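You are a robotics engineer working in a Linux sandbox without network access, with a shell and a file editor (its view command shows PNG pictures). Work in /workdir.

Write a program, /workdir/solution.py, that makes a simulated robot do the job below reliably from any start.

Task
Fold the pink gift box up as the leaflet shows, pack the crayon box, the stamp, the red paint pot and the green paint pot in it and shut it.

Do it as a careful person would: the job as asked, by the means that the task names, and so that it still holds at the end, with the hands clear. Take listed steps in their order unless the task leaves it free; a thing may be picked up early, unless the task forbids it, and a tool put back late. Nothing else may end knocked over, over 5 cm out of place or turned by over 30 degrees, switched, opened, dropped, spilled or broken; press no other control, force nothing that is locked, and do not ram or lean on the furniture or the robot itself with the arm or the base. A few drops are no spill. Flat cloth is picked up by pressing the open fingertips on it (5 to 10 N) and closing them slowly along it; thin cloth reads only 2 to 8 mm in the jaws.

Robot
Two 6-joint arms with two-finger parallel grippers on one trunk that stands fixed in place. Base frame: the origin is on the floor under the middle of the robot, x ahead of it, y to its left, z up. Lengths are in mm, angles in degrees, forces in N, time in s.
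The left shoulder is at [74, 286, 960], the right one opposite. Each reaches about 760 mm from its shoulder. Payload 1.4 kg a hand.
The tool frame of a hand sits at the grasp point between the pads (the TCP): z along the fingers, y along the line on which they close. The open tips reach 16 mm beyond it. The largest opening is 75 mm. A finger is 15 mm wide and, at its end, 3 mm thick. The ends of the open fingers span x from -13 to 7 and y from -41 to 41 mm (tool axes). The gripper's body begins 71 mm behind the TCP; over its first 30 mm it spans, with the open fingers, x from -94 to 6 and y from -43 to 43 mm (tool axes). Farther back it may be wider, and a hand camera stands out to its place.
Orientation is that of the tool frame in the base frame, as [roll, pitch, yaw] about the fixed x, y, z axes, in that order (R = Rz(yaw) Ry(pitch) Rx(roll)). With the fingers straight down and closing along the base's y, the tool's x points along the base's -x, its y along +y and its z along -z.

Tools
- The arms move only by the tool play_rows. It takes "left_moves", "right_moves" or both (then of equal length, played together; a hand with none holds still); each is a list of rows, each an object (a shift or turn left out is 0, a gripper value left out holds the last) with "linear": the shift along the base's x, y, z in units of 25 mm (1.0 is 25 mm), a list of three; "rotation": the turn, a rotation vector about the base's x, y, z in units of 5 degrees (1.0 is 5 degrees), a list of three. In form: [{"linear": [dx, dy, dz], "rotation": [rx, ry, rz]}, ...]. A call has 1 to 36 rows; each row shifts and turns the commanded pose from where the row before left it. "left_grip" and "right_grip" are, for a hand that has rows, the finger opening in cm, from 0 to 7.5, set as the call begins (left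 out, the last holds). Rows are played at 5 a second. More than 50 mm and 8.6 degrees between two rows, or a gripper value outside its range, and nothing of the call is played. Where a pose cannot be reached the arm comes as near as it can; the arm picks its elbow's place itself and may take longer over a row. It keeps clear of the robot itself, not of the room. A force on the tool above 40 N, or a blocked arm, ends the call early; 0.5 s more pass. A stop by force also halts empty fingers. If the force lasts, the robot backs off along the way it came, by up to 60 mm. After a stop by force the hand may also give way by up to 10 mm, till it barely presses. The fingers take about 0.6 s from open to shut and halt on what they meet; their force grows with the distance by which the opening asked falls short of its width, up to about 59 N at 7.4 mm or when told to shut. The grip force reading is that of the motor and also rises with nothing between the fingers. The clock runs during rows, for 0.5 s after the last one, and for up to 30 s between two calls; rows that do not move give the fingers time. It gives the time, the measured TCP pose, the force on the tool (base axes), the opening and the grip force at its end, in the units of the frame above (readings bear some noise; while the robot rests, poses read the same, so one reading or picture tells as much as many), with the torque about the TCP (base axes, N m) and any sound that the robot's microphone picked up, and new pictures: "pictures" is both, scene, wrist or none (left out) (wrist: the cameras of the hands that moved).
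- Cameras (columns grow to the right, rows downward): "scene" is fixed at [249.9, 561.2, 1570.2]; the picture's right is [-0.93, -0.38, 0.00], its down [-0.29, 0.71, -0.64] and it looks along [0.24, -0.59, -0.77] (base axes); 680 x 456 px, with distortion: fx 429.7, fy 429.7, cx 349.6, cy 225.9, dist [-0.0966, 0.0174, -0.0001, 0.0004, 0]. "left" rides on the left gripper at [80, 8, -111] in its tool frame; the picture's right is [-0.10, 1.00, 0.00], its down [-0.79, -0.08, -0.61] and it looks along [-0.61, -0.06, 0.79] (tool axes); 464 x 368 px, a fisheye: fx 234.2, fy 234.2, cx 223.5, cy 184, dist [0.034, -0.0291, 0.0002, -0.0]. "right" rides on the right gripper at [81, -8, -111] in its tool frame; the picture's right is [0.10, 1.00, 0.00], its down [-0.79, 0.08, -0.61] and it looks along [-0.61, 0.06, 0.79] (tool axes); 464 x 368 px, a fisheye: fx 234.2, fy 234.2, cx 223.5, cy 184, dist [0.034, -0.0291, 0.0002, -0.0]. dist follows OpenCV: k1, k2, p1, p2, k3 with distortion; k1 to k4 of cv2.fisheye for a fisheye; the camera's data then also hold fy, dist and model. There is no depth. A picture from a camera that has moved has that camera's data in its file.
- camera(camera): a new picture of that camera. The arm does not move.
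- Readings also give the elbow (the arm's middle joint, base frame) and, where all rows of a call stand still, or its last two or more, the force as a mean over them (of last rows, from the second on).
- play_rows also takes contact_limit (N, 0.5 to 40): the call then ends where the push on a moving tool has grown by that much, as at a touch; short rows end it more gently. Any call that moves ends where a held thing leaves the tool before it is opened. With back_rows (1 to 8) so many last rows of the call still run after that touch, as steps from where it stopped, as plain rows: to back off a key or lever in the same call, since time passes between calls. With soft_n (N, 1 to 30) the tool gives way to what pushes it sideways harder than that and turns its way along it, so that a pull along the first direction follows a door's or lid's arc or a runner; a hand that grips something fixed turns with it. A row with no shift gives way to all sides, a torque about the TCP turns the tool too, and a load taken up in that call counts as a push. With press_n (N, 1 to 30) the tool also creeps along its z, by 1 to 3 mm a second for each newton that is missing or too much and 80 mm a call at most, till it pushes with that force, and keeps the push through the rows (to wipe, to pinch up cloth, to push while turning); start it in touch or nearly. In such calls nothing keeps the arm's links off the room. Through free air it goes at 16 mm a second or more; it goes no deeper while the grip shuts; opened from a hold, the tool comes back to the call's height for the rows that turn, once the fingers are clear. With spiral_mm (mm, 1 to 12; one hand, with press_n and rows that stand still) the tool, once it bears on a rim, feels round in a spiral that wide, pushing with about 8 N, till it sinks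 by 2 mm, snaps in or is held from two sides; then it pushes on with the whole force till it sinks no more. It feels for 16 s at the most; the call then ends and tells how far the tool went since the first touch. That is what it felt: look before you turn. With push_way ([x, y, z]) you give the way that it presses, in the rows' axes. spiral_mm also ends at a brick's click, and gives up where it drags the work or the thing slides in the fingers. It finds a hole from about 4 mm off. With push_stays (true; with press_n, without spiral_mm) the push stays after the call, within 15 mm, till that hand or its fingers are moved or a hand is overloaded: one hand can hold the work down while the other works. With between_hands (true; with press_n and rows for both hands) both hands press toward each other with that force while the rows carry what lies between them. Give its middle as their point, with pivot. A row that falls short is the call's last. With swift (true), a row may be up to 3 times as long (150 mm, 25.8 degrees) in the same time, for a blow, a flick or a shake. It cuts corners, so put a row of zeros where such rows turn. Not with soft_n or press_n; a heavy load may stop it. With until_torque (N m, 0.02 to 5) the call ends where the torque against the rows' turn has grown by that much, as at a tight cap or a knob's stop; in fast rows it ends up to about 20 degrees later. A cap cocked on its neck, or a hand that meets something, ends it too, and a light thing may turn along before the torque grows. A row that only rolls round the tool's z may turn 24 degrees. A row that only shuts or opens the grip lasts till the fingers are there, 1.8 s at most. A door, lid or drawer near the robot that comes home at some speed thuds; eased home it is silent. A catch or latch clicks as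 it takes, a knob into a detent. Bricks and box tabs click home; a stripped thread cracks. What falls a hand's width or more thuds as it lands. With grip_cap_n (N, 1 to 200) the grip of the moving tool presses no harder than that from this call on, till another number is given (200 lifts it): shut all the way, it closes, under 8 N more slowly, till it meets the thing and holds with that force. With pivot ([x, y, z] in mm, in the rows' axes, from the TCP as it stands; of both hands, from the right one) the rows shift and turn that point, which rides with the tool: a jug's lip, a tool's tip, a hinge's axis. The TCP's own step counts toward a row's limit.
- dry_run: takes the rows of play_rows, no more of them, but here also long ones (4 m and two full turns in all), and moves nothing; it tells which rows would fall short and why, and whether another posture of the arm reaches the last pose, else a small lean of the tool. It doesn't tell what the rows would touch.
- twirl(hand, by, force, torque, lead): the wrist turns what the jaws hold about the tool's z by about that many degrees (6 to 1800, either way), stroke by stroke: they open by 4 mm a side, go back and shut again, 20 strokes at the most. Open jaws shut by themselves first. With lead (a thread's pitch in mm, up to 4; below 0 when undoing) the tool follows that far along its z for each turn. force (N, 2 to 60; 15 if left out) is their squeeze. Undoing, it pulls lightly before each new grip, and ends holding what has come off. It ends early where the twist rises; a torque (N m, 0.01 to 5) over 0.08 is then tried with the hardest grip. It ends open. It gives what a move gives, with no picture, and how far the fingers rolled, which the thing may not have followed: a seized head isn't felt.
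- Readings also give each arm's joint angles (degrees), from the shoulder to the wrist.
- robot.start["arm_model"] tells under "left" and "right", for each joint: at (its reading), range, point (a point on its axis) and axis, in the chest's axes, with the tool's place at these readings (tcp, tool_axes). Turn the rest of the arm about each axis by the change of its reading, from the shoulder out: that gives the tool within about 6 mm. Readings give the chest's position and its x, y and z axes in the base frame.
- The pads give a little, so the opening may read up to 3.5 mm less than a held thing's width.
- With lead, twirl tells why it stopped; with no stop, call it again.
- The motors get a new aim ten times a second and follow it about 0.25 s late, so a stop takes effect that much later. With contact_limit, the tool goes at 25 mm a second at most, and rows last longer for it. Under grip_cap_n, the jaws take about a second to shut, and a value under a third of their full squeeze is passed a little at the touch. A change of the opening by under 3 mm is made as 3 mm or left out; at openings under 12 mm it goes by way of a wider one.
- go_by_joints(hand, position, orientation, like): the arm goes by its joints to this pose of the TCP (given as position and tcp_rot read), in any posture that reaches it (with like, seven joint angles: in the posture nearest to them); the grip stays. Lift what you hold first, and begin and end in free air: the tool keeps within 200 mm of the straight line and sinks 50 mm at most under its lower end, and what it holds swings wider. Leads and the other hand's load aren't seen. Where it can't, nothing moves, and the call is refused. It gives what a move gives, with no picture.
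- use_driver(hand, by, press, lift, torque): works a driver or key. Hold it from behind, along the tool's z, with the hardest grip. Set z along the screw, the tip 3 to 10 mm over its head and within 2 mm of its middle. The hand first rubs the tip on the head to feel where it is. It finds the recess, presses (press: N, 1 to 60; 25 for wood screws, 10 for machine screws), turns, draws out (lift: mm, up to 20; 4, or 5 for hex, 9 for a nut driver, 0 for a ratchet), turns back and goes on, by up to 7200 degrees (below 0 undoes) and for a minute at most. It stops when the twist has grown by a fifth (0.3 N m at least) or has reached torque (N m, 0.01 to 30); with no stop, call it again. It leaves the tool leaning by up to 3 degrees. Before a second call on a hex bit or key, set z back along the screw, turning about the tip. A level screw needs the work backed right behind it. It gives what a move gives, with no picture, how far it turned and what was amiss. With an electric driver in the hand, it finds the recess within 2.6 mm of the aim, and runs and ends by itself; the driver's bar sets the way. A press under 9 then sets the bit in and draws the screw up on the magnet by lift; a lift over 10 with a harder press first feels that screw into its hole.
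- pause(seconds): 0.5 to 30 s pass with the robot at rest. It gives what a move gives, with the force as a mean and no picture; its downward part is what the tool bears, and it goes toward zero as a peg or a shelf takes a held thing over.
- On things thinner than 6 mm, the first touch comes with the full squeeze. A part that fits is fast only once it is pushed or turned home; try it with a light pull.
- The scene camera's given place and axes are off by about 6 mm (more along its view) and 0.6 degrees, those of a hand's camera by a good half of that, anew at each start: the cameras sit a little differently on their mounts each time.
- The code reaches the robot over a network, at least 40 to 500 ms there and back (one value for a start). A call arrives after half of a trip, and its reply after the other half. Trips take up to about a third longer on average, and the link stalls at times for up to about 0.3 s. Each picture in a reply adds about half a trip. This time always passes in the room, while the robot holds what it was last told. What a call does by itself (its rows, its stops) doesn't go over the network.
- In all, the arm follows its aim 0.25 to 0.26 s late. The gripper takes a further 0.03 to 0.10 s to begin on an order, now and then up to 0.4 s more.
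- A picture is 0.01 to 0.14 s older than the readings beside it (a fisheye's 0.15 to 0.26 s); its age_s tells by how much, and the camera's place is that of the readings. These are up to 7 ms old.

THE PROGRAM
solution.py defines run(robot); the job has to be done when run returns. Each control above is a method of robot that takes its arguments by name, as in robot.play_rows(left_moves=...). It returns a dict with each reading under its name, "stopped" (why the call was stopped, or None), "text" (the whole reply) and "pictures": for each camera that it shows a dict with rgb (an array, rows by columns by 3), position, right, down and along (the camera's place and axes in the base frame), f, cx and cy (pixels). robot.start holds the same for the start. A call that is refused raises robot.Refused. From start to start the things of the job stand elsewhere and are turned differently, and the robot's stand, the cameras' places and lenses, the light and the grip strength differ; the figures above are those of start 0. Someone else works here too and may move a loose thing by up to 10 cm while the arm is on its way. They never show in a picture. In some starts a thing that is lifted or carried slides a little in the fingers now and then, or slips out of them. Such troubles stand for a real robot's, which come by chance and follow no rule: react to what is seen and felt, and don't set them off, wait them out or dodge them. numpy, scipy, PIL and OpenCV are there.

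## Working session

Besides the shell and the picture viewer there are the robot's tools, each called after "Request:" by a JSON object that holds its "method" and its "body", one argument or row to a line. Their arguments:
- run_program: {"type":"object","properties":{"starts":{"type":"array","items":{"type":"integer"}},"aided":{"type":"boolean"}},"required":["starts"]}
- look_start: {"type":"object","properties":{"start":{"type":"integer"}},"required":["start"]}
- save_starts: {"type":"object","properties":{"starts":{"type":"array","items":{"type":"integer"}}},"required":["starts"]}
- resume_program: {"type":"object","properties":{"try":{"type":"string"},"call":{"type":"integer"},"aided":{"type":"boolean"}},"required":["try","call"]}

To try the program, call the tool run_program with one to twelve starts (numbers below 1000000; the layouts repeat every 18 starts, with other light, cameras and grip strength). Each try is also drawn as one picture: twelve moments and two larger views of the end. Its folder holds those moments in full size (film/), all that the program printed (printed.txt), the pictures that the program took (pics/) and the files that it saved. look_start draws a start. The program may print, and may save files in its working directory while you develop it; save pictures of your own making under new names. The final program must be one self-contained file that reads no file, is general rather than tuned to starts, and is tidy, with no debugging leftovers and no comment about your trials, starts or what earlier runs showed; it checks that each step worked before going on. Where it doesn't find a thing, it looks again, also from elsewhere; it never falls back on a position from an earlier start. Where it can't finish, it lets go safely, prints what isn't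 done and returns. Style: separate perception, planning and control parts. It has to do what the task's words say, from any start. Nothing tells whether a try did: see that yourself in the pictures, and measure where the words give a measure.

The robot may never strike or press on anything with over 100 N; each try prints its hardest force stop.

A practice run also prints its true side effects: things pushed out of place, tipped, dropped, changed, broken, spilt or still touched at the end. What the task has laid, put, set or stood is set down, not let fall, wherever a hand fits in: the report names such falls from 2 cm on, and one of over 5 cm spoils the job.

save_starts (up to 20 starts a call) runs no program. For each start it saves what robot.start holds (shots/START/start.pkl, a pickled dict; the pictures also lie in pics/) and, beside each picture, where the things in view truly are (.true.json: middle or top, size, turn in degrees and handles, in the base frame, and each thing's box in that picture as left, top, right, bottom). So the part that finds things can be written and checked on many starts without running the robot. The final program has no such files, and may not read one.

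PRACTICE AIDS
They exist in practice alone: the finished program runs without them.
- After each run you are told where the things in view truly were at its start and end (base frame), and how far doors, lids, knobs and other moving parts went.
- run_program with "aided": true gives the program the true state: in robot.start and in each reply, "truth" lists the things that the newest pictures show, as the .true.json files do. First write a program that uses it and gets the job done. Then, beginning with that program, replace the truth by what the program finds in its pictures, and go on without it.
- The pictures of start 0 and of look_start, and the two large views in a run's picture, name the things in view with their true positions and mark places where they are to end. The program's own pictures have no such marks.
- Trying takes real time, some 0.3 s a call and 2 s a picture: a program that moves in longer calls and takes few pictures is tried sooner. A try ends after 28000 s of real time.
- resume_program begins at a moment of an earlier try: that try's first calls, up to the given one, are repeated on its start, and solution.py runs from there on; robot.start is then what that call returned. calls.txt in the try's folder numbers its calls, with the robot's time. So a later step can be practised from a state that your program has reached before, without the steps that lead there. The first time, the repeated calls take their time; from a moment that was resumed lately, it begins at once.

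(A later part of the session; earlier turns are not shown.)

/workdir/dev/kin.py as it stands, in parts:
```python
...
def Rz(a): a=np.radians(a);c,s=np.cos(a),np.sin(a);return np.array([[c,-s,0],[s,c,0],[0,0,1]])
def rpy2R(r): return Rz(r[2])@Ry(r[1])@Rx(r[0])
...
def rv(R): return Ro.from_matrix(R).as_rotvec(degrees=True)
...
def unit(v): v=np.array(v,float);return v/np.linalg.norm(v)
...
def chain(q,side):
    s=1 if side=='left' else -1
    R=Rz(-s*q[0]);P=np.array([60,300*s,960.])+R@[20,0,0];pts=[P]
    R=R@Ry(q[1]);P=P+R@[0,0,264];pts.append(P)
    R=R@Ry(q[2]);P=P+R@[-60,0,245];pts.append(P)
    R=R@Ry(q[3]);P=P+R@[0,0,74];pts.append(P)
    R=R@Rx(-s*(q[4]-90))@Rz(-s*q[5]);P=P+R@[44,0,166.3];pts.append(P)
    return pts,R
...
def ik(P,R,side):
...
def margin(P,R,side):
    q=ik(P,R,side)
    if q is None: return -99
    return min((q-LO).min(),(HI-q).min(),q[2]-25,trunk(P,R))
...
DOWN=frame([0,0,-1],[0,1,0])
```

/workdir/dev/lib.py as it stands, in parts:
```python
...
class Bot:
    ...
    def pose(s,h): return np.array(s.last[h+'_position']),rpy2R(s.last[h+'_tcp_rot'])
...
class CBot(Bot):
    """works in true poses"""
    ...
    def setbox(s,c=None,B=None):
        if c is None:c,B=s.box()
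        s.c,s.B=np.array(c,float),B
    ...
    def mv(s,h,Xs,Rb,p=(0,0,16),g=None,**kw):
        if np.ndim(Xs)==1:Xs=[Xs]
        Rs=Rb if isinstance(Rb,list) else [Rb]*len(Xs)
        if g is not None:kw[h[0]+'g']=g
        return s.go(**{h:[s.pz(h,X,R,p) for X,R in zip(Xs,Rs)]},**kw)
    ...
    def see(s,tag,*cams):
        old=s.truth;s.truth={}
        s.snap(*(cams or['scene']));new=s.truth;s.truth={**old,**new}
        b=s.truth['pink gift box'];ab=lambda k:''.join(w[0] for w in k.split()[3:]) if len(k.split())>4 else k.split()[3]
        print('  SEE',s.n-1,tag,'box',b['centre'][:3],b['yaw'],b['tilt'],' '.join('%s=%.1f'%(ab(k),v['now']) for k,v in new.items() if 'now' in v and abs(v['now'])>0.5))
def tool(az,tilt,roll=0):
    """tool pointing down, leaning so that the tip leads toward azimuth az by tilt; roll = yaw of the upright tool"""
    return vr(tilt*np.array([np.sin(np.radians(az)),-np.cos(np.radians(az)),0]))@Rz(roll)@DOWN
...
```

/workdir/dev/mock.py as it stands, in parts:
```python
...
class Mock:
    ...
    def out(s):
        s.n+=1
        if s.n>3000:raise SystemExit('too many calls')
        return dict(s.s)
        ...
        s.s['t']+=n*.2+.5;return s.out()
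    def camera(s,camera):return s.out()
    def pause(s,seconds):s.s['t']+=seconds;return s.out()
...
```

```bash
cd /workdir; tail -9 runs/025_start11/calls.txt
cat > solution.py <<'E'
import sys,os,time
sys.path.insert(0,'/workdir/dev')
from lib import *
def run(robot):
    b=CBot(robot,900);h='left';b.setbox([412,123,740],Rz(1.2))
    def at(th,r=22,dz=0):return np.array([-86.5-r*np.cos(np.radians(th)),10,1.3+dz+r*np.sin(np.radians(th))])
    T=lambda th:tool(0,90-th,-90)
    b.cmd[h]=b.pose(h)
    b.mv(h,[-122,10,50],T(60),g=26)
    b.mv(h,[at(30)+[-14,0,20],at(30,20)+[-2,0,0]],T(60),still=1);b.both('in',h);b.see('in',h)
    b.mv(h,at(45,20,dz=-3),T(60),g=0,grip_cap_n=7,step=4);b.both('shut',h);b.see('shut',h)
    b.mv(h,at(60,20,dz=-3),T(60),g=0,grip_cap_n=40,step=4);b.both('shut',h);b.see('shut',h)
    if b.truth['pink gift box right side']['now']<40:return
    cur=60
    for th,wait in((90,0),(90,20),(125,0)):
        ths=list(np.linspace(cur,th,5))[1:]
        b.mv(h,[at(t,20,dz=-6) for t in ths],[T(t) for t in ths],still=1);b.both('th%d'%th,h);print(b.last['left_torque']);b.see('fold',h)
        if wait:b.r.pause(seconds=wait)
        cur=max(60,th-45)
        ths=list(np.linspace(th,cur,5))[1:]
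        b.mv(h,[at(t,20,dz=-3) for t in ths],[T(t) for t in ths],still=1);print(b.last['left_torque']);b.see('back',h)
        b.mv(h,at(cur,20),T(cur),g=22,still=3);b.see('free',h)
        b.mv(h,at(cur,20,dz=-3),T(cur),g=0,still=1)
    b.mv(h,at(cur,20),T(cur),g=25,still=3)
    b.r.pause(seconds=10);b.see('later',h)
E
timeout 60 python3 dev/mock.py 11 | grep  "UNREACH\|MOCK\|Error"
```

```text
59 96.9 s play_rows
60 97.3 s camera
61 98.7 s play_rows
62 99.1 s camera
63 100.7 s play_rows
64 101.1 s camera
65 102.8 s play_rows
66 104.8 s play_rows
67 105.2 s camera
MOCK DONE calls 7 t 6.800000000000001
```

Request:
{"method": "resume_program", "body": {
  "try": "025_start11",
  "call": 67,
  "aided": true
}}

```text
start 11: the program ran to its end; ended at 114 s after 7 calls; force stops 0; side effects: gift box right side is still touched; picture: runs/026_start11/film.png
truly, at the start (base frame, mm): pink gift box middle [401.0, 124.0, 741.0], turned -179.0 degrees; crayon box middle [475.0, -313.0, 757.0], turned -88.0 degrees; pink gift box inside top [402.0, 122.0, 743.0], turned -179.0 degrees; stamp middle [310.0, -309.0, 758.0], turned -97.0 degrees; red paint pot middle [394.0, -273.0, 763.0], turned -111.0 degrees; green paint pot middle [392.0, -349.0, 763.0], turned -71.0 degrees; pink gift box right back ear middle [295.0, 23.0, 741.0], turned to 0.0 degrees (shut 90.0, open 0.0); pink gift box right side middle [292.0, 122.0, 741.0], turned to 0.0 degrees (shut 90.0, open 0.0); goods board middle [390.0, -311.0, 744.0], turned -91.0 degrees; pink gift box right lid wing middle [307.0, -74.0, 741.0], turned to 0.0 degrees (shut 90.0, open 0.0); pink gift box back wall middle [404.0, 25.0, 741.0], turned to -0.0 degrees (shut 90.0, open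 0.0); pink gift box lid flap middle [408.0, -158.0, 741.0], turned to 0.0 degrees (shut 90.0, open 0.0); pink gift box lid middle [406.0, -69.0, 741.0], turned to 0.0 degrees (shut 90.0, open 0.0); pink gift box right front ear middle [290.0, 223.0, 741.0], turned to -0.0 degrees (shut 90.0, open 0.0); pink gift box front wall middle [399.0, 223.0, 741.0], turned to -0.0 degrees (shut 90.0, open 0.0); pink gift box wall top middle [398.0, 249.0, 741.0], turned to -0.0 degrees (shut 90.0, open 0.0)
truly, at the end (base frame, mm): pink gift box middle [436.0, 113.0, 742.0], turned 177.0 degrees; crayon box middle [475.0, -313.0, 757.0], turned -88.0 degrees; pink gift box inside top [436.0, 112.0, 743.0], turned 177.0 degrees; stamp middle [310.0, -309.0, 758.0], turned -97.0 degrees; red paint pot middle [394.0, -273.0, 763.0], turned -111.0 degrees; green paint pot middle [392.0, -349.0, 763.0], turned -71.0 degrees; pink gift box right side middle [329.0, 119.0, 750.0], turned to 21.3 degrees (shut 90.0, open 0.0); pink gift box right front ear middle [335.0, 221.0, 750.0], turned to 0.0 degrees (shut 90.0, open 0.0); pink gift box right back ear middle [324.0, 21.0, 750.0], turned to 0.0 degrees (shut 90.0, open 0.0); pink gift box front wall middle [442.0, 213.0, 742.0], turned to 0.1 degrees (shut 90.0, open 0.0); pink gift box back wall middle [431.0, 14.0, 741.0], turned to -0.0 degrees (shut 90.0, open 0.0); pink gift box wall top middle [443.0, 238.0, 742.0], turned to -0.0 degrees (shut 90.0, open 0.0); pink gift box inner wall middle [445.0, 264.0, 742.0], turned to -0.0 degrees (shut 90.0, open 0.0); pink gift box right lid wing middle [327.0, -77.0, 742.0], turned to 0.7 degrees (shut 90.0, open 0.0); pink gift box left side middle [545.0, 108.0, 742.0],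 turned to 0.0 degrees (shut 90.0, open 0.0); pink gift box lid middle [426.0, -80.0, 741.0], turned to 0.0 degrees (shut 90.0, open 0.0)
truly, parts that move: pink gift box right back ear turns from 90 (shut) to 0 (open) degrees: 0 at the start, 0 to 0 on the way, 0 at the end; pink gift box right side turns from 90 (shut) to 0 (open) degrees: 0 at the start, 0 to 60.9 on the way, 21.3 at the end; pink gift box right lid wing turns from 90 (shut) to 0 (open) degrees: 0 at the start, 0 to 0.7 on the way, 0.7 at the end; pink gift box back wall turns from 90 (shut) to 0 (open) degrees: -0 at the start, -0 to 2.1 on the way, -0 at the end; pink gift box lid flap turns from 90 (shut) to 0 (open) degrees: 0 at the start, 0 to 0 on the way, 0 at the end; pink gift box lid turns from 90 (shut) to 0 (open) degrees: 0 at the start, 0 to 0.1 on the way, 0 at the end; pink gift box right front ear turns from 90 (shut) to 0 (open) degrees: -0 at the start, -0 to -0 on the way, 0 at the end; pink gift box front wall turns from 90 (shut) to 0 (open) degrees: -0 at the start, -0 to 0.1 on the way, 0.1 at the end
restored 0.5999999999999943 /workdir/runs/025_start11/state.pkl
in y+ [-90.6  12.4  23.7] y- [-113.1   12.7    9.9] F [-3.8  4.4  4.7] gap 26.4 gf 0.1
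  SEE 0 in box [428.0, 114.0, 751.0] 176.0 7 rs=13.6 bw=2.1 rlw=0.6
shut y+ [-90.   12.3  21.4] y- [-102.3   12.4   13.9] F [-1.1 -3.6 -0.9] gap 14.4 gf 0.3
  SEE 1 shut box [440.0, 111.0, 747.0] 175.0 4 rs=16.9 bw=1.1 rlw=0.6
shut y+ [-92.4  11.8  18.5] y- [-92.4  11.8  18.5] F [-0.6  0.4 -0.5] gap 0.0 gf 1.6
  SEE 2 shut box [436.0, 113.0, 742.0] 177.0 0 rs=21.3 rlw=0.7
```

```bash
cd /workdir; python3 - <<'E'
s=open('solution.py').read()
a=s.index("    b.mv(h,[-122,10,50]");e=s.index("    if b.truth[")
s=s[:a]+"""    b.mv(h,[[-130,10,70],[-135,10,35]],T(62),(0,-22,16),g=44,still=1);b.both('above',h)
    b.mv(h,[[-135,10,10]],T(62),(0,-22,16),still=1);b.both('down',h);b.see('down',h)
    b.mv(h,[[-118,10,7]],T(62),(0,-22,16),still=1,step=8);b.both('in',h);b.see('in',h)
    for g in(32,22,14,8):
        b.mv(h,[-118+(32-g)/2,10,7+(32-g)/3],T(62),(0,-g/2,16),g=g,still=1);b.both('in',h);b.see('in',h)
    b.mv(h,at(60,20,dz=-3),T(60),g=0,grip_cap_n=40,step=4);b.both('shut',h);b.see('shut',h)
"""+s[e:]
s=s.replace("    b.cmd[h]=b.pose(h)\n","")
open('solution.py','w').write(s)
E
timeout 60 python3 dev/mock.py 11 | grep  "UNREACH\|MOCK\|Error"; python3 - <<'E'
import pickle,sys
sys.path.insert(0,'/workdir/dev')
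from kin import *
L=pickle.load(open('/workdir/runs/025_start11/state.pkl','rb'))
for e in L[:4]+L[-3:]:
    print(e['t'],e['cmd']['left'][0].round(1),e['last']['left_position'],rv(rpy2R(e['last']['left_tcp_rot'])@e['cmd']['left'][1].T).round(1))
E
```

```text
MOCK DONE calls 15 t 11.200000000000001
73.6 [292.4 134.5 833.9] [304.8, 129.0, 797.2] [-2.8 -4.6 -1.2]
76.5 [298.7 130.5 767.2] [303.4, 130.5, 769.0] [-0.  -1.  -0.1]
77.8 [298.6 130.4 760.1] [303.4, 130.7, 761.9] [-0.  -0.9 -0.1]
79.6 [296.6 130.4 724.1] [302.8, 130.7, 757.6] [ 1.  -1.2  0.1]
102.8 [309.1 130.8 734.3] [293.2, 132.6, 768.7] [2.1 4.3 0.7]
104.8 [309.1 130.8 824.3] [308.3, 130.5, 822.0] [-0.3  0.3  0.1]
104.8 [308.3 130.5 822. ] [308.3, 130.5, 822.0] [0. 0. 0.]
```

Request:
{"method": "resume_program", "body": {
  "try": "025_start11",
  "call": 67,
  "aided": true
}}

```text
start 11: the program ran to its end; ended at 187 s after 40 calls; force stops 0; side effects: none; picture: runs/027_start11/film.png
truly, at the start (base frame, mm): pink gift box middle [401.0, 124.0, 741.0], turned -179.0 degrees; crayon box middle [475.0, -313.0, 757.0], turned -88.0 degrees; pink gift box inside top [402.0, 122.0, 743.0], turned -179.0 degrees; stamp middle [310.0, -309.0, 758.0], turned -97.0 degrees; red paint pot middle [394.0, -273.0, 763.0], turned -111.0 degrees; green paint pot middle [392.0, -349.0, 763.0], turned -71.0 degrees; pink gift box right back ear middle [295.0, 23.0, 741.0], turned to 0.0 degrees (shut 90.0, open 0.0); pink gift box right side middle [292.0, 122.0, 741.0], turned to 0.0 degrees (shut 90.0, open 0.0); goods board middle [390.0, -311.0, 744.0], turned -91.0 degrees; pink gift box right lid wing middle [307.0, -74.0, 741.0], turned to 0.0 degrees (shut 90.0, open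 0.0); pink gift box back wall middle [404.0, 25.0, 741.0], turned to -0.0 degrees (shut 90.0, open 0.0); pink gift box lid flap middle [408.0, -158.0, 741.0], turned to 0.0 degrees (shut 90.0, open 0.0); pink gift box lid middle [406.0, -69.0, 741.0], turned to 0.0 degrees (shut 90.0, open 0.0); pink gift box right front ear middle [290.0, 223.0, 741.0], turned to -0.0 degrees (shut 90.0, open 0.0); pink gift box front wall middle [399.0, 223.0, 741.0], turned to -0.0 degrees (shut 90.0, open 0.0); pink gift box wall top middle [398.0, 249.0, 741.0], turned to -0.0 degrees (shut 90.0, open 0.0)
truly, at the end (base frame, mm): pink gift box middle [420.0, 120.0, 742.0], turned -179.0 degrees; crayon box middle [475.0, -313.0, 757.0], turned -88.0 degrees; pink gift box inside top [420.0, 118.0, 743.0], turned -179.0 degrees; stamp middle [310.0, -309.0, 758.0], turned -97.0 degrees; red paint pot middle [394.0, -273.0, 763.0], turned -111.0 degrees; green paint pot middle [392.0, -349.0, 763.0], turned -71.0 degrees; pink gift box right side middle [324.0, 119.0, 762.0], turned to 64.8 degrees (shut 90.0, open 0.0); pink gift box right front ear middle [323.0, 220.0, 762.0], turned to 0.0 degrees (shut 90.0, open 0.0); pink gift box right back ear middle [325.0, 20.0, 762.0], turned to 0.0 degrees (shut 90.0, open 0.0); pink gift box front wall middle [419.0, 219.0, 742.0], turned to 0.1 degrees (shut 90.0, open 0.0); pink gift box wall top middle [418.0, 245.0, 742.0], turned to -0.0 degrees (shut 90.0, open 0.0); pink gift box back wall middle [421.0, 21.0, 742.0], turned to -0.1 degrees (shut 90.0, open 0.0); pink gift box inner wall middle [418.0, 270.0, 742.0], turned to -0.0 degrees (shut 90.0, open 0.0); pink gift box left side middle [529.0, 121.0, 742.0], turned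 to 0.0 degrees (shut 90.0, open 0.0); pink gift box right lid wing middle [323.0, -78.0, 742.0], turned to 0.1 degrees (shut 90.0, open 0.0); pink gift box left front ear middle [528.0, 223.0, 742.0], turned to 0.2 degrees (shut 90.0, open 0.0)
truly, parts that move: pink gift box right back ear turns from 90 (shut) to 0 (open) degrees: 0 at the start, 0 to 0 on the way, 0 at the end; pink gift box right side turns from 90 (shut) to 0 (open) degrees: 0 at the start, 0 to 123.3 on the way, 64.8 at the end; pink gift box right lid wing turns from 90 (shut) to 0 (open) degrees: 0 at the start, 0 to 0.1 on the way, 0.1 at the end; pink gift box back wall turns from 90 (shut) to 0 (open) degrees: -0 at the start, -0.1 to -0 on the way, -0.1 at the end; pink gift box lid flap turns from 90 (shut) to 0 (open) degrees: 0 at the start, 0 to 0 on the way, 0 at the end; pink gift box lid turns from 90 (shut) to 0 (open) degrees: 0 at the start, 0 to 0 on the way, 0 at the end; pink gift box right front ear turns from 90 (shut) to 0 (open) degrees: -0 at the start, -0 to -0 on the way, 0 at the end; pink gift box front wall turns from 90 (shut) to 0 (open) degrees: -0 at the start, -0 to 0.2 on the way, 0.1 at the end
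restored 0.700000000000017 /workdir/runs/025_start11/state.pkl
above y+ [-93.2   9.8  57.7] y- [-131.8   10.1   36.7] F [ 1.  -0.2  1.5] gap 44.0 gf 0.1
down y+ [-93.1   9.6  32.4] y- [-131.7    9.8   11.3] F [-0.2  1.3  1.5] gap 44.0 gf 0.0
  SEE 0 down box [412.0, 123.0, 742.0] -179.0 0 rs=30.2
in y+ [-77.3  11.9  29.3] y- [-115.9   12.1    8.1] F [-4.2  3.6  2.9] gap 44.0 gf 0.1
  SEE 1 in box [413.0, 123.0, 742.0] -179.0 0 rs=30.2
in y+ [-85.9  10.1  23.8] y- [-113.9   10.3    8.4] F [0.  1.2 1.7] gap 32.0 gf 0.1
  SEE 2 in box [420.0, 122.0, 742.0] 180.0 0 rs=30.2
in y+ [-90.8  11.4  21.2] y- [-110.1   11.5   10.6] F [ 0.1 -0.7  0.1] gap 22.0 gf 0.0
  SEE 3 in box [423.0, 122.0, 742.0] 180.0 0 rs=30.2
in y+ [-94.   11.8  19.2] y- [-106.2   11.8   12.5] F [-0.7  1.3 -0.5] gap 14.0 gf 0.0
  SEE 4 in box [428.0, 121.0, 742.0] 179.0 0 rs=30.2
in y+ [-93.9  11.2  19.8] y- [-102.3   11.2   15.1] F [-0.3  0.3 -0.3] gap 9.6 gf 8.2
  SEE 5 in box [429.0, 122.0, 741.0] 180.0 0 rs=33.0
shut y+ [-83.6   8.3  28.1] y- [-85.3   8.3  27. ] F [-2.8  4.5  7.3] gap 2.0 gf 50.5
  SEE 6 shut box [433.0, 122.0, 741.0] -179.0 0 rs=55.7
th90 y+ [-65.5   8.4  31.8] y- [-67.5   8.4  31.6] F [-0.3 -0.7  8. ] gap 2.0 gf 50.2
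[0.28, -0.19, 0.1]
  SEE 7 fold box [437.0, 121.0, 741.0] -180.0 0 rs=84.1
[0.02, -0.06, -0.04]
  SEE 8 back box [436.0, 121.0, 741.0] -179.0 0 rs=55.9
  SEE 9 free box [436.0, 121.0, 742.0] -179.0 0 rs=42.8
th90 y+ [-66.7   7.8  30.7] y- [-68.6   7.8  30.5] F [-1.3 -0.3  7.6] gap 2.0 gf 52.3
[0.23, -0.16, 0.08]
  SEE 10 fold box [436.0, 119.0, 741.0] -179.0 0 rs=84.2
[-0.03, -0.03, -0.02]
  SEE 11 back box [435.0, 119.0, 741.0] -179.0 0 rs=56.4
  SEE 12 free box [435.0, 119.0, 742.0] -179.0 0 rs=48.7
th125 y+ [-69.1  12.4  23.5] y- [-70.9  12.4  24.7] F [-1.5  0.8  5.6] gap 2.2 gf 38.5
[0.06, -0.08, 0.04]
  SEE 13 fold box [413.0, 121.0, 741.0] -179.0 0 rs=123.3
[-0.31, 0.18, -0.08]
  SEE 14 back box [413.0, 121.0, 741.0] -179.0 0 rs=80.8
  SEE 15 free box [415.0, 121.0, 742.0] -179.0 0 rs=68.1
  SEE 16 later box [420.0, 120.0, 742.0] -179.0 0 rs=64.8
```

```bash
cd /workdir; tail -1 runs/027_start11/calls.txt
cat > solution.py <<'E'
import sys,os,time
sys.path.insert(0,'/workdir/dev')
from lib import *
def run(robot):
    b=CBot(robot,900);h='left';b.setbox([420,120,740],Rz(1.2))
    b.free(h,50)
    g=75;pi=(0,g/2,16);R0=tool(0,1,-90)
    b.mv(h,[[-37,10,70],[-37,10,10]],R0,pi,g=g,grip_cap_n=200);b.mv(h,[-37,10,3],R0,pi,still=1);b.both('',h)
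    b.rel(h,[-2,0,-26],still=1,step=12);b.both('press',h)
    b.arc(h,[0,30,0],pi,5,d=(0,0,-6));b.both('rot',h);b.see('rot',h)
    for g2 in(60,48,38,30,23,17,12,8):
        d=(g-g2)/2*np.array([np.cos(np.radians(30)),0,-.5]);g=g2
        b.rel(h,d,lg=g,still=1);b.both('close',h);b.see('close',h)
        if b.last['left_gripper_force']>25:break
    b.rel(h,[-10,0,10],lg=50,still=1);b.rel(h,[-6,0,10],lg=75,still=1);b.free(h,90);b.see('open',h)
    b.r.pause(seconds=10);b.see('later',h)
    b.r.pause(seconds=30);b.see('later',h)
E
timeout 60 python3 dev/mock.py 11 | tail -1
```

```text
107 187.1 s camera
MOCK DONE calls 30 t 60.0
```

Request:
{"method": "resume_program", "body": {
  "try": "027_start11",
  "call": 107,
  "aided": true
}}

```text
start 11: the program ran to its end; ended at 260 s after 30 calls; force stops 0; side effects: none; picture: runs/028_start11/film.png
truly, at the start (base frame, mm): pink gift box middle [401.0, 124.0, 741.0], turned -179.0 degrees; crayon box middle [475.0, -313.0, 757.0], turned -88.0 degrees; pink gift box inside top [402.0, 122.0, 743.0], turned -179.0 degrees; stamp middle [310.0, -309.0, 758.0], turned -97.0 degrees; red paint pot middle [394.0, -273.0, 763.0], turned -111.0 degrees; green paint pot middle [392.0, -349.0, 763.0], turned -71.0 degrees; pink gift box right back ear middle [295.0, 23.0, 741.0], turned to 0.0 degrees (shut 90.0, open 0.0); pink gift box right side middle [292.0, 122.0, 741.0], turned to 0.0 degrees (shut 90.0, open 0.0); goods board middle [390.0, -311.0, 744.0], turned -91.0 degrees; pink gift box right lid wing middle [307.0, -74.0, 741.0], turned to 0.0 degrees (shut 90.0, open 0.0); pink gift box back wall middle [404.0, 25.0, 741.0], turned to -0.0 degrees (shut 90.0, open 0.0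); pink gift box lid flap middle [408.0, -158.0, 741.0], turned to 0.0 degrees (shut 90.0, open 0.0); pink gift box lid middle [406.0, -69.0, 741.0], turned to 0.0 degrees (shut 90.0, open 0.0); pink gift box right front ear middle [290.0, 223.0, 741.0], turned to -0.0 degrees (shut 90.0, open 0.0); pink gift box front wall middle [399.0, 223.0, 741.0], turned to -0.0 degrees (shut 90.0, open 0.0); pink gift box wall top middle [398.0, 249.0, 741.0], turned to -0.0 degrees (shut 90.0, open 0.0)
truly, at the end (base frame, mm): pink gift box middle [448.0, 130.0, 742.0], turned -177.0 degrees; crayon box middle [475.0, -313.0, 757.0], turned -88.0 degrees; pink gift box inside top [448.0, 128.0, 743.0], turned -177.0 degrees; stamp middle [310.0, -309.0, 758.0], turned -97.0 degrees; red paint pot middle [394.0, -273.0, 763.0], turned -111.0 degrees; green paint pot middle [392.0, -349.0, 763.0], turned -71.0 degrees; pink gift box right side middle [352.0, 124.0, 762.0], turned to 64.7 degrees (shut 90.0, open 0.0); pink gift box right back ear middle [358.0, 25.0, 762.0], turned to 0.0 degrees (shut 90.0, open 0.0); pink gift box right front ear middle [346.0, 225.0, 762.0], turned to 0.0 degrees (shut 90.0, open 0.0); pink gift box back wall middle [453.0, 30.0, 741.0], turned to -0.0 degrees (shut 90.0, open 0.0); pink gift box front wall middle [442.0, 229.0, 742.0], turned to 0.1 degrees (shut 90.0, open 0.0); pink gift box wall top middle [440.0, 254.0, 742.0], turned to -0.0 degrees (shut 90.0, open 0.0); pink gift box inner wall middle [439.0, 280.0, 742.0], turned to -0.0 degrees (shut 90.0, open 0.0); pink gift box right lid wing middle [360.0, -72.0, 742.0], turned to 0.1 degrees (shut 90.0, open 0.0); pink gift box left side middle [557.0, 136.0, 742.0], turned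 to 0.2 degrees (shut 90.0, open 0.0); pink gift box lid middle [459.0, -63.0, 742.0], turned to 0.0 degrees (shut 90.0, open 0.0)
truly, parts that move: pink gift box right back ear turns from 90 (shut) to 0 (open) degrees: 0 at the start, 0 to 0 on the way, 0 at the end; pink gift box right side turns from 90 (shut) to 0 (open) degrees: 0 at the start, 0 to 123.3 on the way, 64.7 at the end; pink gift box right lid wing turns from 90 (shut) to 0 (open) degrees: 0 at the start, 0 to 0.1 on the way, 0.1 at the end; pink gift box back wall turns from 90 (shut) to 0 (open) degrees: -0 at the start, -0.1 to 0.1 on the way, -0 at the end; pink gift box lid flap turns from 90 (shut) to 0 (open) degrees: 0 at the start, 0 to 0 on the way, 0 at the end; pink gift box lid turns from 90 (shut) to 0 (open) degrees: 0 at the start, -0.1 to 0 on the way, 0 at the end; pink gift box right front ear turns from 90 (shut) to 0 (open) degrees: -0 at the start, -0 to -0 on the way, 0 at the end; pink gift box front wall turns from 90 (shut) to 0 (open) degrees: -0 at the start, -0 to 0.2 on the way, 0.1 at the end
NOT RESTORED
 y+ [-37.    7.    7.4] y- [-112.     6.8    5.7] F [-0.6 -0.4  1.5] gap 75.0 gf 0.1
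press y+ [-37.3   7.2   1.9] y- [-111.9    6.9   -0.6] F [-5.2  1.4 15.4] gap 74.6 gf 0.0
rot y+ [-36.5   5.2   2.7] y- [-102.3    3.    38.1] F [-5.9  4.4 10.4] gap 74.8 gf 0.0
  SEE 0 rot box [421.0, 120.0, 741.0] -179.0 0 rs=73.8
close y+ [-47.6   5.9   2.8] y- [-98.4   3.5  33.4] F [ 0.4 -1.5  6.9] gap 59.4 gf 0.1
  SEE 1 close box [426.0, 121.0, 741.0] -179.0 0 rs=73.3
close y+ [-52.3   5.9   3.1] y- [-92.9   3.7  28.6] F [-1.5 -0.9  8.8] gap 48.0 gf 0.0
  SEE 2 close box [438.0, 122.0, 741.0] -179.0 0 rs=66.2
close y+ [-58.8   7.6   4.1] y- [-90.9   5.7  25.4] F [-5.3  0.5  8.4] gap 38.6 gf 3.1
  SEE 3 close box [445.0, 120.0, 741.0] 179.0 0 rs=60.2
close y+ [-60.9   6.9  10.6] y- [-86.3   5.3  27.7] F [-4.   0.5 10.8] gap 30.6 gf 5.0
  SEE 4 close box [445.0, 121.0, 741.0] -180.0 0 rs=66.3
close y+ [-62.1   6.3  15.7] y- [-81.7   5.   29.2] F [-2.2 -1.2 11.7] gap 23.8 gf 5.9
  SEE 5 close box [444.0, 123.0, 741.0] -179.0 0 rs=73.7
STOP stopped in row 2 (left hand): the held thing left the tool; the commanded pose is now the measured one []
close y+ [-57.3   4.5  10.1] y- [-71.8   3.6  19.7] F [1.  0.3 2.1] gap 17.4 gf 1.1
  SEE 6 close box [444.0, 129.0, 741.0] -176.0 0 rs=98.9
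close y+ [-57.3   4.8  10.7] y- [-66.1   4.3  16.5] F [-3.1  1.4  1.2] gap 10.6 gf 1.1
  SEE 7 close box [443.0, 131.0, 741.0] -176.0 0 rs=108.3
close y+ [-55.8   3.   10.3] y- [-61.6   2.7  13.9] F [-4.   1.   2.3] gap 6.8 gf 1.2
  SEE 8 close box [444.0, 129.0, 741.0] -176.0 0 rs=114.0
UNREACHABLE left [346.  118.  873.1] [ 30.9  49.9  65.1  91.7  74.1 -58.2]
STOP None ['left hand out of reach, approached as far as the arm can: row 4 (row 4: joint 4 at its end (1 is at the shoulder); short by 5.0 mm and 0.0 degrees)']
  SEE 9 open box [448.0, 130.0, 742.0] -177.0 0 rs=64.7
  SEE 10 later box [448.0, 130.0, 742.0] -177.0 0 rs=64.7
  SEE 11 later box [448.0, 130.0, 742.0] -177.0 0 rs=64.7
```

```bash
cd /workdir
cat > solution.py <<'E'
import sys,os,time
sys.path.insert(0,'/workdir/dev')
from lib import *
def row(P,R,P1,R1):return {'linear':((P1-P)/25).tolist(),'rotation':(rv(R1@R.T)/5).tolist()}
def run(robot):
    b=Bot(robot,1500);rng=np.random.default_rng(0);out=[];t0=time.time()
    def rnd(h,P,mt=40):
        for _ in range(200):
            R=tool(rng.uniform(0,360),rng.uniform(0,mt),rng.uniform(-180,180))
            if all(margin(p,R,h)>4 for p in P):return R
    for k in range(900):
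        if time.time()-t0>200 or len(out)>=500:break
        PR=np.array([rng.uniform(350,450),rng.uniform(-60,60),800.]);a=np.radians(rng.uniform(10,170));d=np.array([np.cos(a),np.sin(a),0])
        dz=np.array([0,0,rng.uniform(-30,40)])
        A=PR+d*120+[0,140,0]+dz;Z=PR+dz+d*20
        RR=rnd('right',[PR]);RL=rnd('left',[A,(A+Z)/2,Z])
        if RR is None or RL is None:continue
        L0=np.array([330,330,880.]);z={'linear':[0,0,0]}
        lm=[row(*b.cmd['left'],L0,DOWN),row(L0,DOWN,A,RL)]+[row(A,RL,A+(Z-A)/1,RL)]
        rm=[z,row(*b.cmd['right'],PR,RR),z]
        try:r=robot.dry_run(left_moves=lm,right_moves=rm)
        except robot.Refused as e:print('REF',e);break
        Bot.beat=time.time();out.append((PR,RR,A,Z,RL,r['text']))
        if len(out)<5:print(r['text'],{k:v for k,v in r.items() if k!='text'})
    pickle.dump(out,open('probe.pkl','wb'));print(len(out),time.time()-t0)
E
python3 - <<'E'
s=open('/workdir/dev/mock.py').read()
s=s.replace("    def camera(","    def dry_run(s,**k):json.dumps(k);return {'text':'all rows can be played'}\n    def camera(")
open('/workdir/dev/mock.py','w').write(s)
E
timeout 100 python3 dev/mock.py 11 | tail -2
```

```text
500 0.366138219833374
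MOCK DONE calls 0 t 0.0
```

Request:
{"method": "run_program", "body": {
  "starts": [11],
  "aided": true
}}

```text
start 11: the program ran to its end; ended at 94 s after 257 calls; force stops 0; side effects: none; picture: runs/029_start11/film.png
truly, at the start (base frame, mm): pink gift box middle [401.0, 124.0, 741.0], turned -179.0 degrees; crayon box middle [475.0, -313.0, 757.0], turned -88.0 degrees; pink gift box inside top [402.0, 122.0, 743.0], turned -179.0 degrees; stamp middle [310.0, -309.0, 758.0], turned -97.0 degrees; red paint pot middle [394.0, -273.0, 763.0], turned -111.0 degrees; green paint pot middle [392.0, -349.0, 763.0], turned -71.0 degrees; pink gift box right back ear middle [295.0, 23.0, 741.0], turned to 0.0 degrees (shut 90.0, open 0.0); pink gift box right side middle [292.0, 122.0, 741.0], turned to 0.0 degrees (shut 90.0, open 0.0); goods board middle [390.0, -311.0, 744.0], turned -91.0 degrees; pink gift box right lid wing middle [307.0, -74.0, 741.0], turned to 0.0 degrees (shut 90.0, open 0.0); pink gift box back wall middle [404.0, 25.0, 741.0], turned to -0.0 degrees (shut 90.0, open 0.0); pink gift box lid flap middle [408.0, -158.0, 741.0], turned to 0.0 degrees (shut 90.0, open 0.0); pink gift box lid middle [406.0, -69.0, 741.0], turned to 0.0 degrees (shut 90.0, open 0.0); pink gift box right front ear middle [290.0, 223.0, 741.0], turned to -0.0 degrees (shut 90.0, open 0.0); pink gift box front wall middle [399.0, 223.0, 741.0], turned to -0.0 degrees (shut 90.0, open 0.0); pink gift box wall top middle [398.0, 249.0, 741.0], turned to -0.0 degrees (shut 90.0, open 0.0)
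truly, at the end (base frame, mm): pink gift box middle [401.0, 124.0, 741.0], turned -179.0 degrees; crayon box middle [475.0, -313.0, 757.0], turned -88.0 degrees; pink gift box inside top [402.0, 122.0, 743.0], turned -179.0 degrees; stamp middle [310.0, -309.0, 758.0], turned -97.0 degrees; red paint pot middle [394.0, -273.0, 763.0], turned -111.0 degrees; green paint pot middle [392.0, -349.0, 763.0], turned -71.0 degrees; pink gift box right back ear middle [295.0, 23.0, 741.0], turned to 0.0 degrees (shut 90.0, open 0.0); pink gift box right side middle [292.0, 122.0, 741.0], turned to 0.0 degrees (shut 90.0, open 0.0); goods board middle [390.0, -311.0, 744.0], turned -91.0 degrees; pink gift box right lid wing middle [307.0, -74.0, 741.0], turned to 0.0 degrees (shut 90.0, open 0.0); pink gift box back wall middle [404.0, 25.0, 741.0], turned to -0.0 degrees (shut 90.0, open 0.0); pink gift box lid flap middle [408.0, -158.0, 741.0], turned to 0.0 degrees (shut 90.0, open 0.0); pink gift box lid middle [406.0, -69.0, 741.0], turned to 0.0 degrees (shut 90.0, open 0.0); pink gift box right front ear middle [290.0, 223.0, 741.0], turned to -0.0 degrees (shut 90.0, open 0.0); pink gift box front wall middle [399.0, 223.0, 741.0], turned to -0.0 degrees (shut 90.0, open 0.0); pink gift box wall top middle [398.0, 249.0, 741.0], turned to -0.0 degrees (shut 90.0, open 0.0)
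truly, parts that move: pink gift box right back ear turns from 90 (shut) to 0 (open) degrees: 0 at the start, 0 to 0 on the way, 0 at the end; pink gift box right side turns from 90 (shut) to 0 (open) degrees: 0 at the start, 0 to 0 on the way, 0 at the end; pink gift box right lid wing turns from 90 (shut) to 0 (open) degrees: 0 at the start, 0 to 0 on the way, 0 at the end; pink gift box back wall turns from 90 (shut) to 0 (open) degrees: -0 at the start, -0 to -0 on the way, -0 at the end; pink gift box lid flap turns from 90 (shut) to 0 (open) degrees: 0 at the start, 0 to 0 on the way, 0 at the end; pink gift box lid turns from 90 (shut) to 0 (open) degrees: 0 at the start, 0 to 0 on the way, 0 at the end; pink gift box right front ear turns from 90 (shut) to 0 (open) degrees: -0 at the start, -0 to -0 on the way, -0 at the end; pink gift box front wall turns from 90 (shut) to 0 (open) degrees: -0 at the start, -0 to -0 on the way, -0 at the end
 'top': [402.0, 122.0, 743.0], 'size': [146.0, 116.0], 'yaw': -179.0}, {'name': 'stamp', 'centre': [310.0, -309.0, 758.0], 'size': [40.0, 40.0, 21.0], 'yaw': -97.0, 'tilt': 0, 'foot_top_z': [748.0, 769.0]}, {'name': 'red paint pot', 'centre': [394.0, -273.0, 763.0], 'size': [38.0, 38.0, 31.0], 'yaw': -111.0, 'tilt': 0, 'foot_top_z': [748.0, 779.0]}, {'name': 'green paint pot', 'centre': [392.0, -349.0, 763.0], 'size': [38.0, 38.0, 31.0], 'yaw': -71.0, 'tilt': 0, 'foot_top_z': [748.0, 779.0]}, {'name': 'pink gift box right back ear', 'centre': [295.0, 23.0, 741.0], 'handles': [[300.0, 4.0, 741.0]], 'moves': 'turns', 'axis': [-1.0, -0.02, 0.0], 'pivot': [294.0, 48.0, 741.0], 'now': 0.0, 'shut_open': [90.0, 0.0]}, {'name': 'pink gift box right side', 'centre': [292.0, 122.0, 741.0], 'moves': 'turns', 'axis': [-0.02, 1.0, 0.0],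 'pivot': [315.0, 122.0, 741.0], 'now': 0.0, 'shut_open': [90.0, 0.0]}, {'name': 'goods board', 'centre': [390.0, -311.0, 744.0], 'size': [160.0, 260.0, 8.0], 'yaw': -91.0, 'tilt': 0, 'foot_top_z': [740.0, 748.0]}, {'name': 'pink gift box right lid wing', 'centre': [307.0, -74.0, 741.0], 'handles': [[296.0, -85.0, 741.0]], 'moves': 'turns', 'axis': [-0.02, 1.0, 0.0], 'pivot': [324.0, -71.0, 741.0], 'now': 0.0, 'shut_open': [90.0, 0.0]}, {'name': 'pink gift box back wall', 'centre': [404.0, 25.0, 741.0], 'moves': 'turns', 'axis': [-1.0, -0.02, 0.0], 'pivot': [403.0, 48.0, 741.0], 'now': -0.0, 'shut_open': [90.0, 0.0]}, {'name': 'pink gift box lid flap', 'centre': [408.0, -158.0, 741.0], 'handles': [[409.0, -169.0, 741.0]], 'moves': 'turns', 'axis': [-1.0, -0.02, 0.0], 'pivot': [408.0, -140.0, 741.0], 'now': 0.0, 'shut_open': [90.0, 0.0]}, {'name': 'pink gift box lid', 'centre': [406.0, -69.0, 741.0], 'moves': 'turns', 'axis': [-1.0, -0.02, 0.0], 'pivot': [404.0, 3.0, 741.0], 'now': 0.0, 'shut_open': [90.0, 0.0]}, {'name': 'pink gift box right front ear', 'centre': [290.0, 223.0, 741.0], 'handles': [[294.0, 246.0, 741.0]], 'moves': 'turns', 'axis': [1.0, 0.02, 0.0], 'pivot': [290.0, 195.0, 741.0], 'now': -0.0, 'shut_open': [90.0, 0.0]}, {'name': 'pink gift box front wall', 'centre': [399.0, 223.0, 741.0], 'moves': 'turns', 'axis': [1.0, 0.02, 0.0], 'pivot': [400.0, 201.0, 741.0], 'now': -0.0, 'shut_open': [90.0, 0.0]}, {'name': 'pink gift box wall top', 'centre': [398.0, 249.0, 741.0], 'moves': 'turns', 'axis': [1.0, 0.02, 0.0], 'pivot': [398.0, 246.0, 741.0], 'now': -0.0, 'shut_open': [90.0, 0.0]}], 'pictures': {}}
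257 200.57903671264648
```

```bash
cd /workdir; python3 - <<'E'
import pickle,re,collections
o=pickle.load(open('runs/029_start11/probe.pkl','rb'))
for x in o[:6]:print(x[-1],'\n')
print(collections.Counter(re.sub(r'[-\d.]+','#',x[-1])[:170] for x in o).most_common(8))
E
```

```text
left hand would fall short: row 2 (row 2: the arm would meet the other arm; short by 70.0 mm and 29.0 degrees; another posture of the arm reaches the last pose)
right hand would fall short: row 2 (row 2: the arm would meet the other arm; short by 90.0 mm and 41.0 degrees; no clear posture reaches the last pose from here) 

left hand would fall short: row 3 (row 3: the arm would meet the other arm; short by 72.0 mm and 0.0 degrees; another posture of the arm reaches the last pose) 

left hand would fall short: row 3 (row 3: the arm would meet the other arm; short by 34.0 mm and 0.0 degrees; another posture of the arm reaches the last pose) 

left hand would fall short: row 3 (row 3: the arm would meet the other arm; short by 79.0 mm and 0.0 degrees; another posture of the arm reaches the last pose) 

left hand would fall short: row 3 (row 3: the arm would meet the other arm; short by 174.0 mm and 0.0 degrees; another posture of the arm reaches the last pose) 

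left hand would fall short: row 3 (row 3: the arm would meet the other arm; short by 156.0 mm and 0.0 degrees; another posture of the arm reaches the last pose) 

[('left hand would fall short: row # (row #: the arm would meet the other arm; short by # mm and # degrees; another posture of the arm reaches the last pose)', 208), ('every row is in reach', 29), ('left hand would fall short: row # (row #: the arm would meet the other arm; short by # mm and # degrees; another posture of the arm reaches the last pose)\nright hand woul', 10), ('left hand would fall short: row #, # (row #: the arm would meet the other arm; short by # mm and # degrees; another posture of the arm reaches the last pose)\nright hand w', 4), ("left hand would fall short: row #, # (row #: the arm would meet the robot's body; short by # mm and # degrees; another posture of the arm reaches the last pose)", 4), ('right hand would fall short: row # (row #: the arm would meet the other arm; short by # mm and # degrees; no clear posture reaches the last pose from here)', 1), ("left hand would fall short: row # (row #: the arm would meet the robot's body; short by # mm and # degrees; another posture of the arm reaches the last pose)", 1)]
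```

```bash
cd /workdir; cat > dev/colfit.py <<'E'
import pickle,re,sys
sys.path.insert(0,'/workdir/dev')
from kin import *
from scipy.optimize import least_squares
np.set_printoptions(precision=0,suppress=True,linewidth=160)
o=pickle.load(open('runs/029_start11/probe.pkl','rb'));D=[]
for PR,RR,A,Z,RL,t in o:
    m=re.match(r'left hand would fall short: row 3 \(row 3: the arm would meet the other arm; short by ([\d.]+) mm and 0.0',t)
    if m and 'right hand' not in t:P=Z+unit(A-Z)*float(m[1]);k=1
    elif t.startswith('every'):P=Z;k=0
    else:continue
    D.append((k,P,RL,PR,RR,np.array(chain(ik(P,RL,'left'),'left')[0]),np.array(chain(ik(PR,RR,'right'),'right')[0])))
K=np.array([d[0] for d in D]);print(len(D),K.sum())
# sym capsules (mirrored in y), a(3) b(3) r
SYM=np.array([[2,40,12,-2,48,-65,12],[-5,40,10,-80,48,-65,12],[-5,55,-85,-80,55,-85,18]],float)
ONE=np.array([[-8,-50,-85,-8,50,-85,18],[-80,-50,-85,-80,50,-85,18],[-44,0,-100,-44,0,-190,38],[-10,0,-150,80,8,-120,20],[80,8,-111,80,8,-125,22]],float)
x0=np.r_[SYM.ravel(),ONE.ravel(),42,45,45]
def caps(x,P,R,pts,s):
    S=x[:21].reshape(3,7);O=x[21:56].reshape(5,7)*[1,s,1,1,s,1,1];C=np.vstack([S,S*[1,-1,1,1,-1,1,1],O])
    a=P[:,None]+np.einsum('nij,kj->nki',R,C[:,:3]);b=P[:,None]+np.einsum('nij,kj->nki',R,C[:,3:6])
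    return np.concatenate([a,pts[:,[3,2,1]]],1),np.concatenate([b,pts[:,[2,1,0]]],1),np.r_[C[:,6],x[56:]]
def seg(a,b,c,d):
    u=b-a;v=d-c;w=a-c;A=(u*u).sum(-1)+1e-6;B=(u*v).sum(-1);C=(v*v).sum(-1)+1e-6;Dd=(u*w).sum(-1);E=(v*w).sum(-1)
    s=np.clip((B*E-C*Dd)/(A*C-B*B+1e-6),0,1);t=np.clip((B*s+E)/C,0,1);s=np.clip((B*t-Dd)/A,0,1)
    return np.linalg.norm(w+s[...,None]*u-t[...,None]*v,axis=-1)
G=[np.array([d[i] for d in D]) for i in range(1,7)]
def dist(x):
    a,b,r=caps(x,G[0],G[1],G[4],1);c,d,q=caps(x,G[2],G[3],G[5],-1)
    return (seg(a[:,:,None],b[:,:,None],c[:,None],d[:,None])-r[:,None]-q[None]).reshape(len(D),-1)
def res(x):
    m=dist(x).min(1);return np.r_[np.where(K==1,m,np.minimum(m,0))/2,(x-x0)/15]
print('start',np.percentile(dist(x0).min(1)[K==1],[5,25,50,75,95]))
f=least_squares(res,x0,loss='soft_l1',max_nfev=60);x=f.x
print(x[:56].reshape(-1,7),x[56:]);M=dist(x);print(np.percentile(M.min(1)[K==1],[0,5,25,50,75,95,100]),np.sort(M.min(1)[K==0])[:4])
i=M.argmin(1)[K==1];print(np.bincount(np.r_[i//14,i%14],minlength=14))
E
timeout 300 python3 dev/colfit.py
```

```text
237 208
start [-35. -26. -16.  -0.  19.]
[[   8.   41.   13.    4.   98.  -61.  -20.]
 [  -5.   40.   10.  -92.   48.  -45.  -36.]
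 [  -5.  153. -109. -162.  106. -122.  -60.]
 [  -8.  -50.  -85.   -8.   50.  -85. -137.]
 [-199.  -60. -129. -159.   78. -159.  -55.]
 [ -46.    4.  -93.  -44.   -3. -190.   31.]
 [ -10.   -1. -150.   90.   -6. -145.  -27.]
 [ 160.  -60.  -84.  151.   19.  -89.  -27.]] [65. 18. 63.]
[-31. -10.  -3.   0.   3.  11.  42.] [-32. -23. -17.  -5.]
[  4   0   8   7   0   8   0  32  11  14  22 308   1   1]
```

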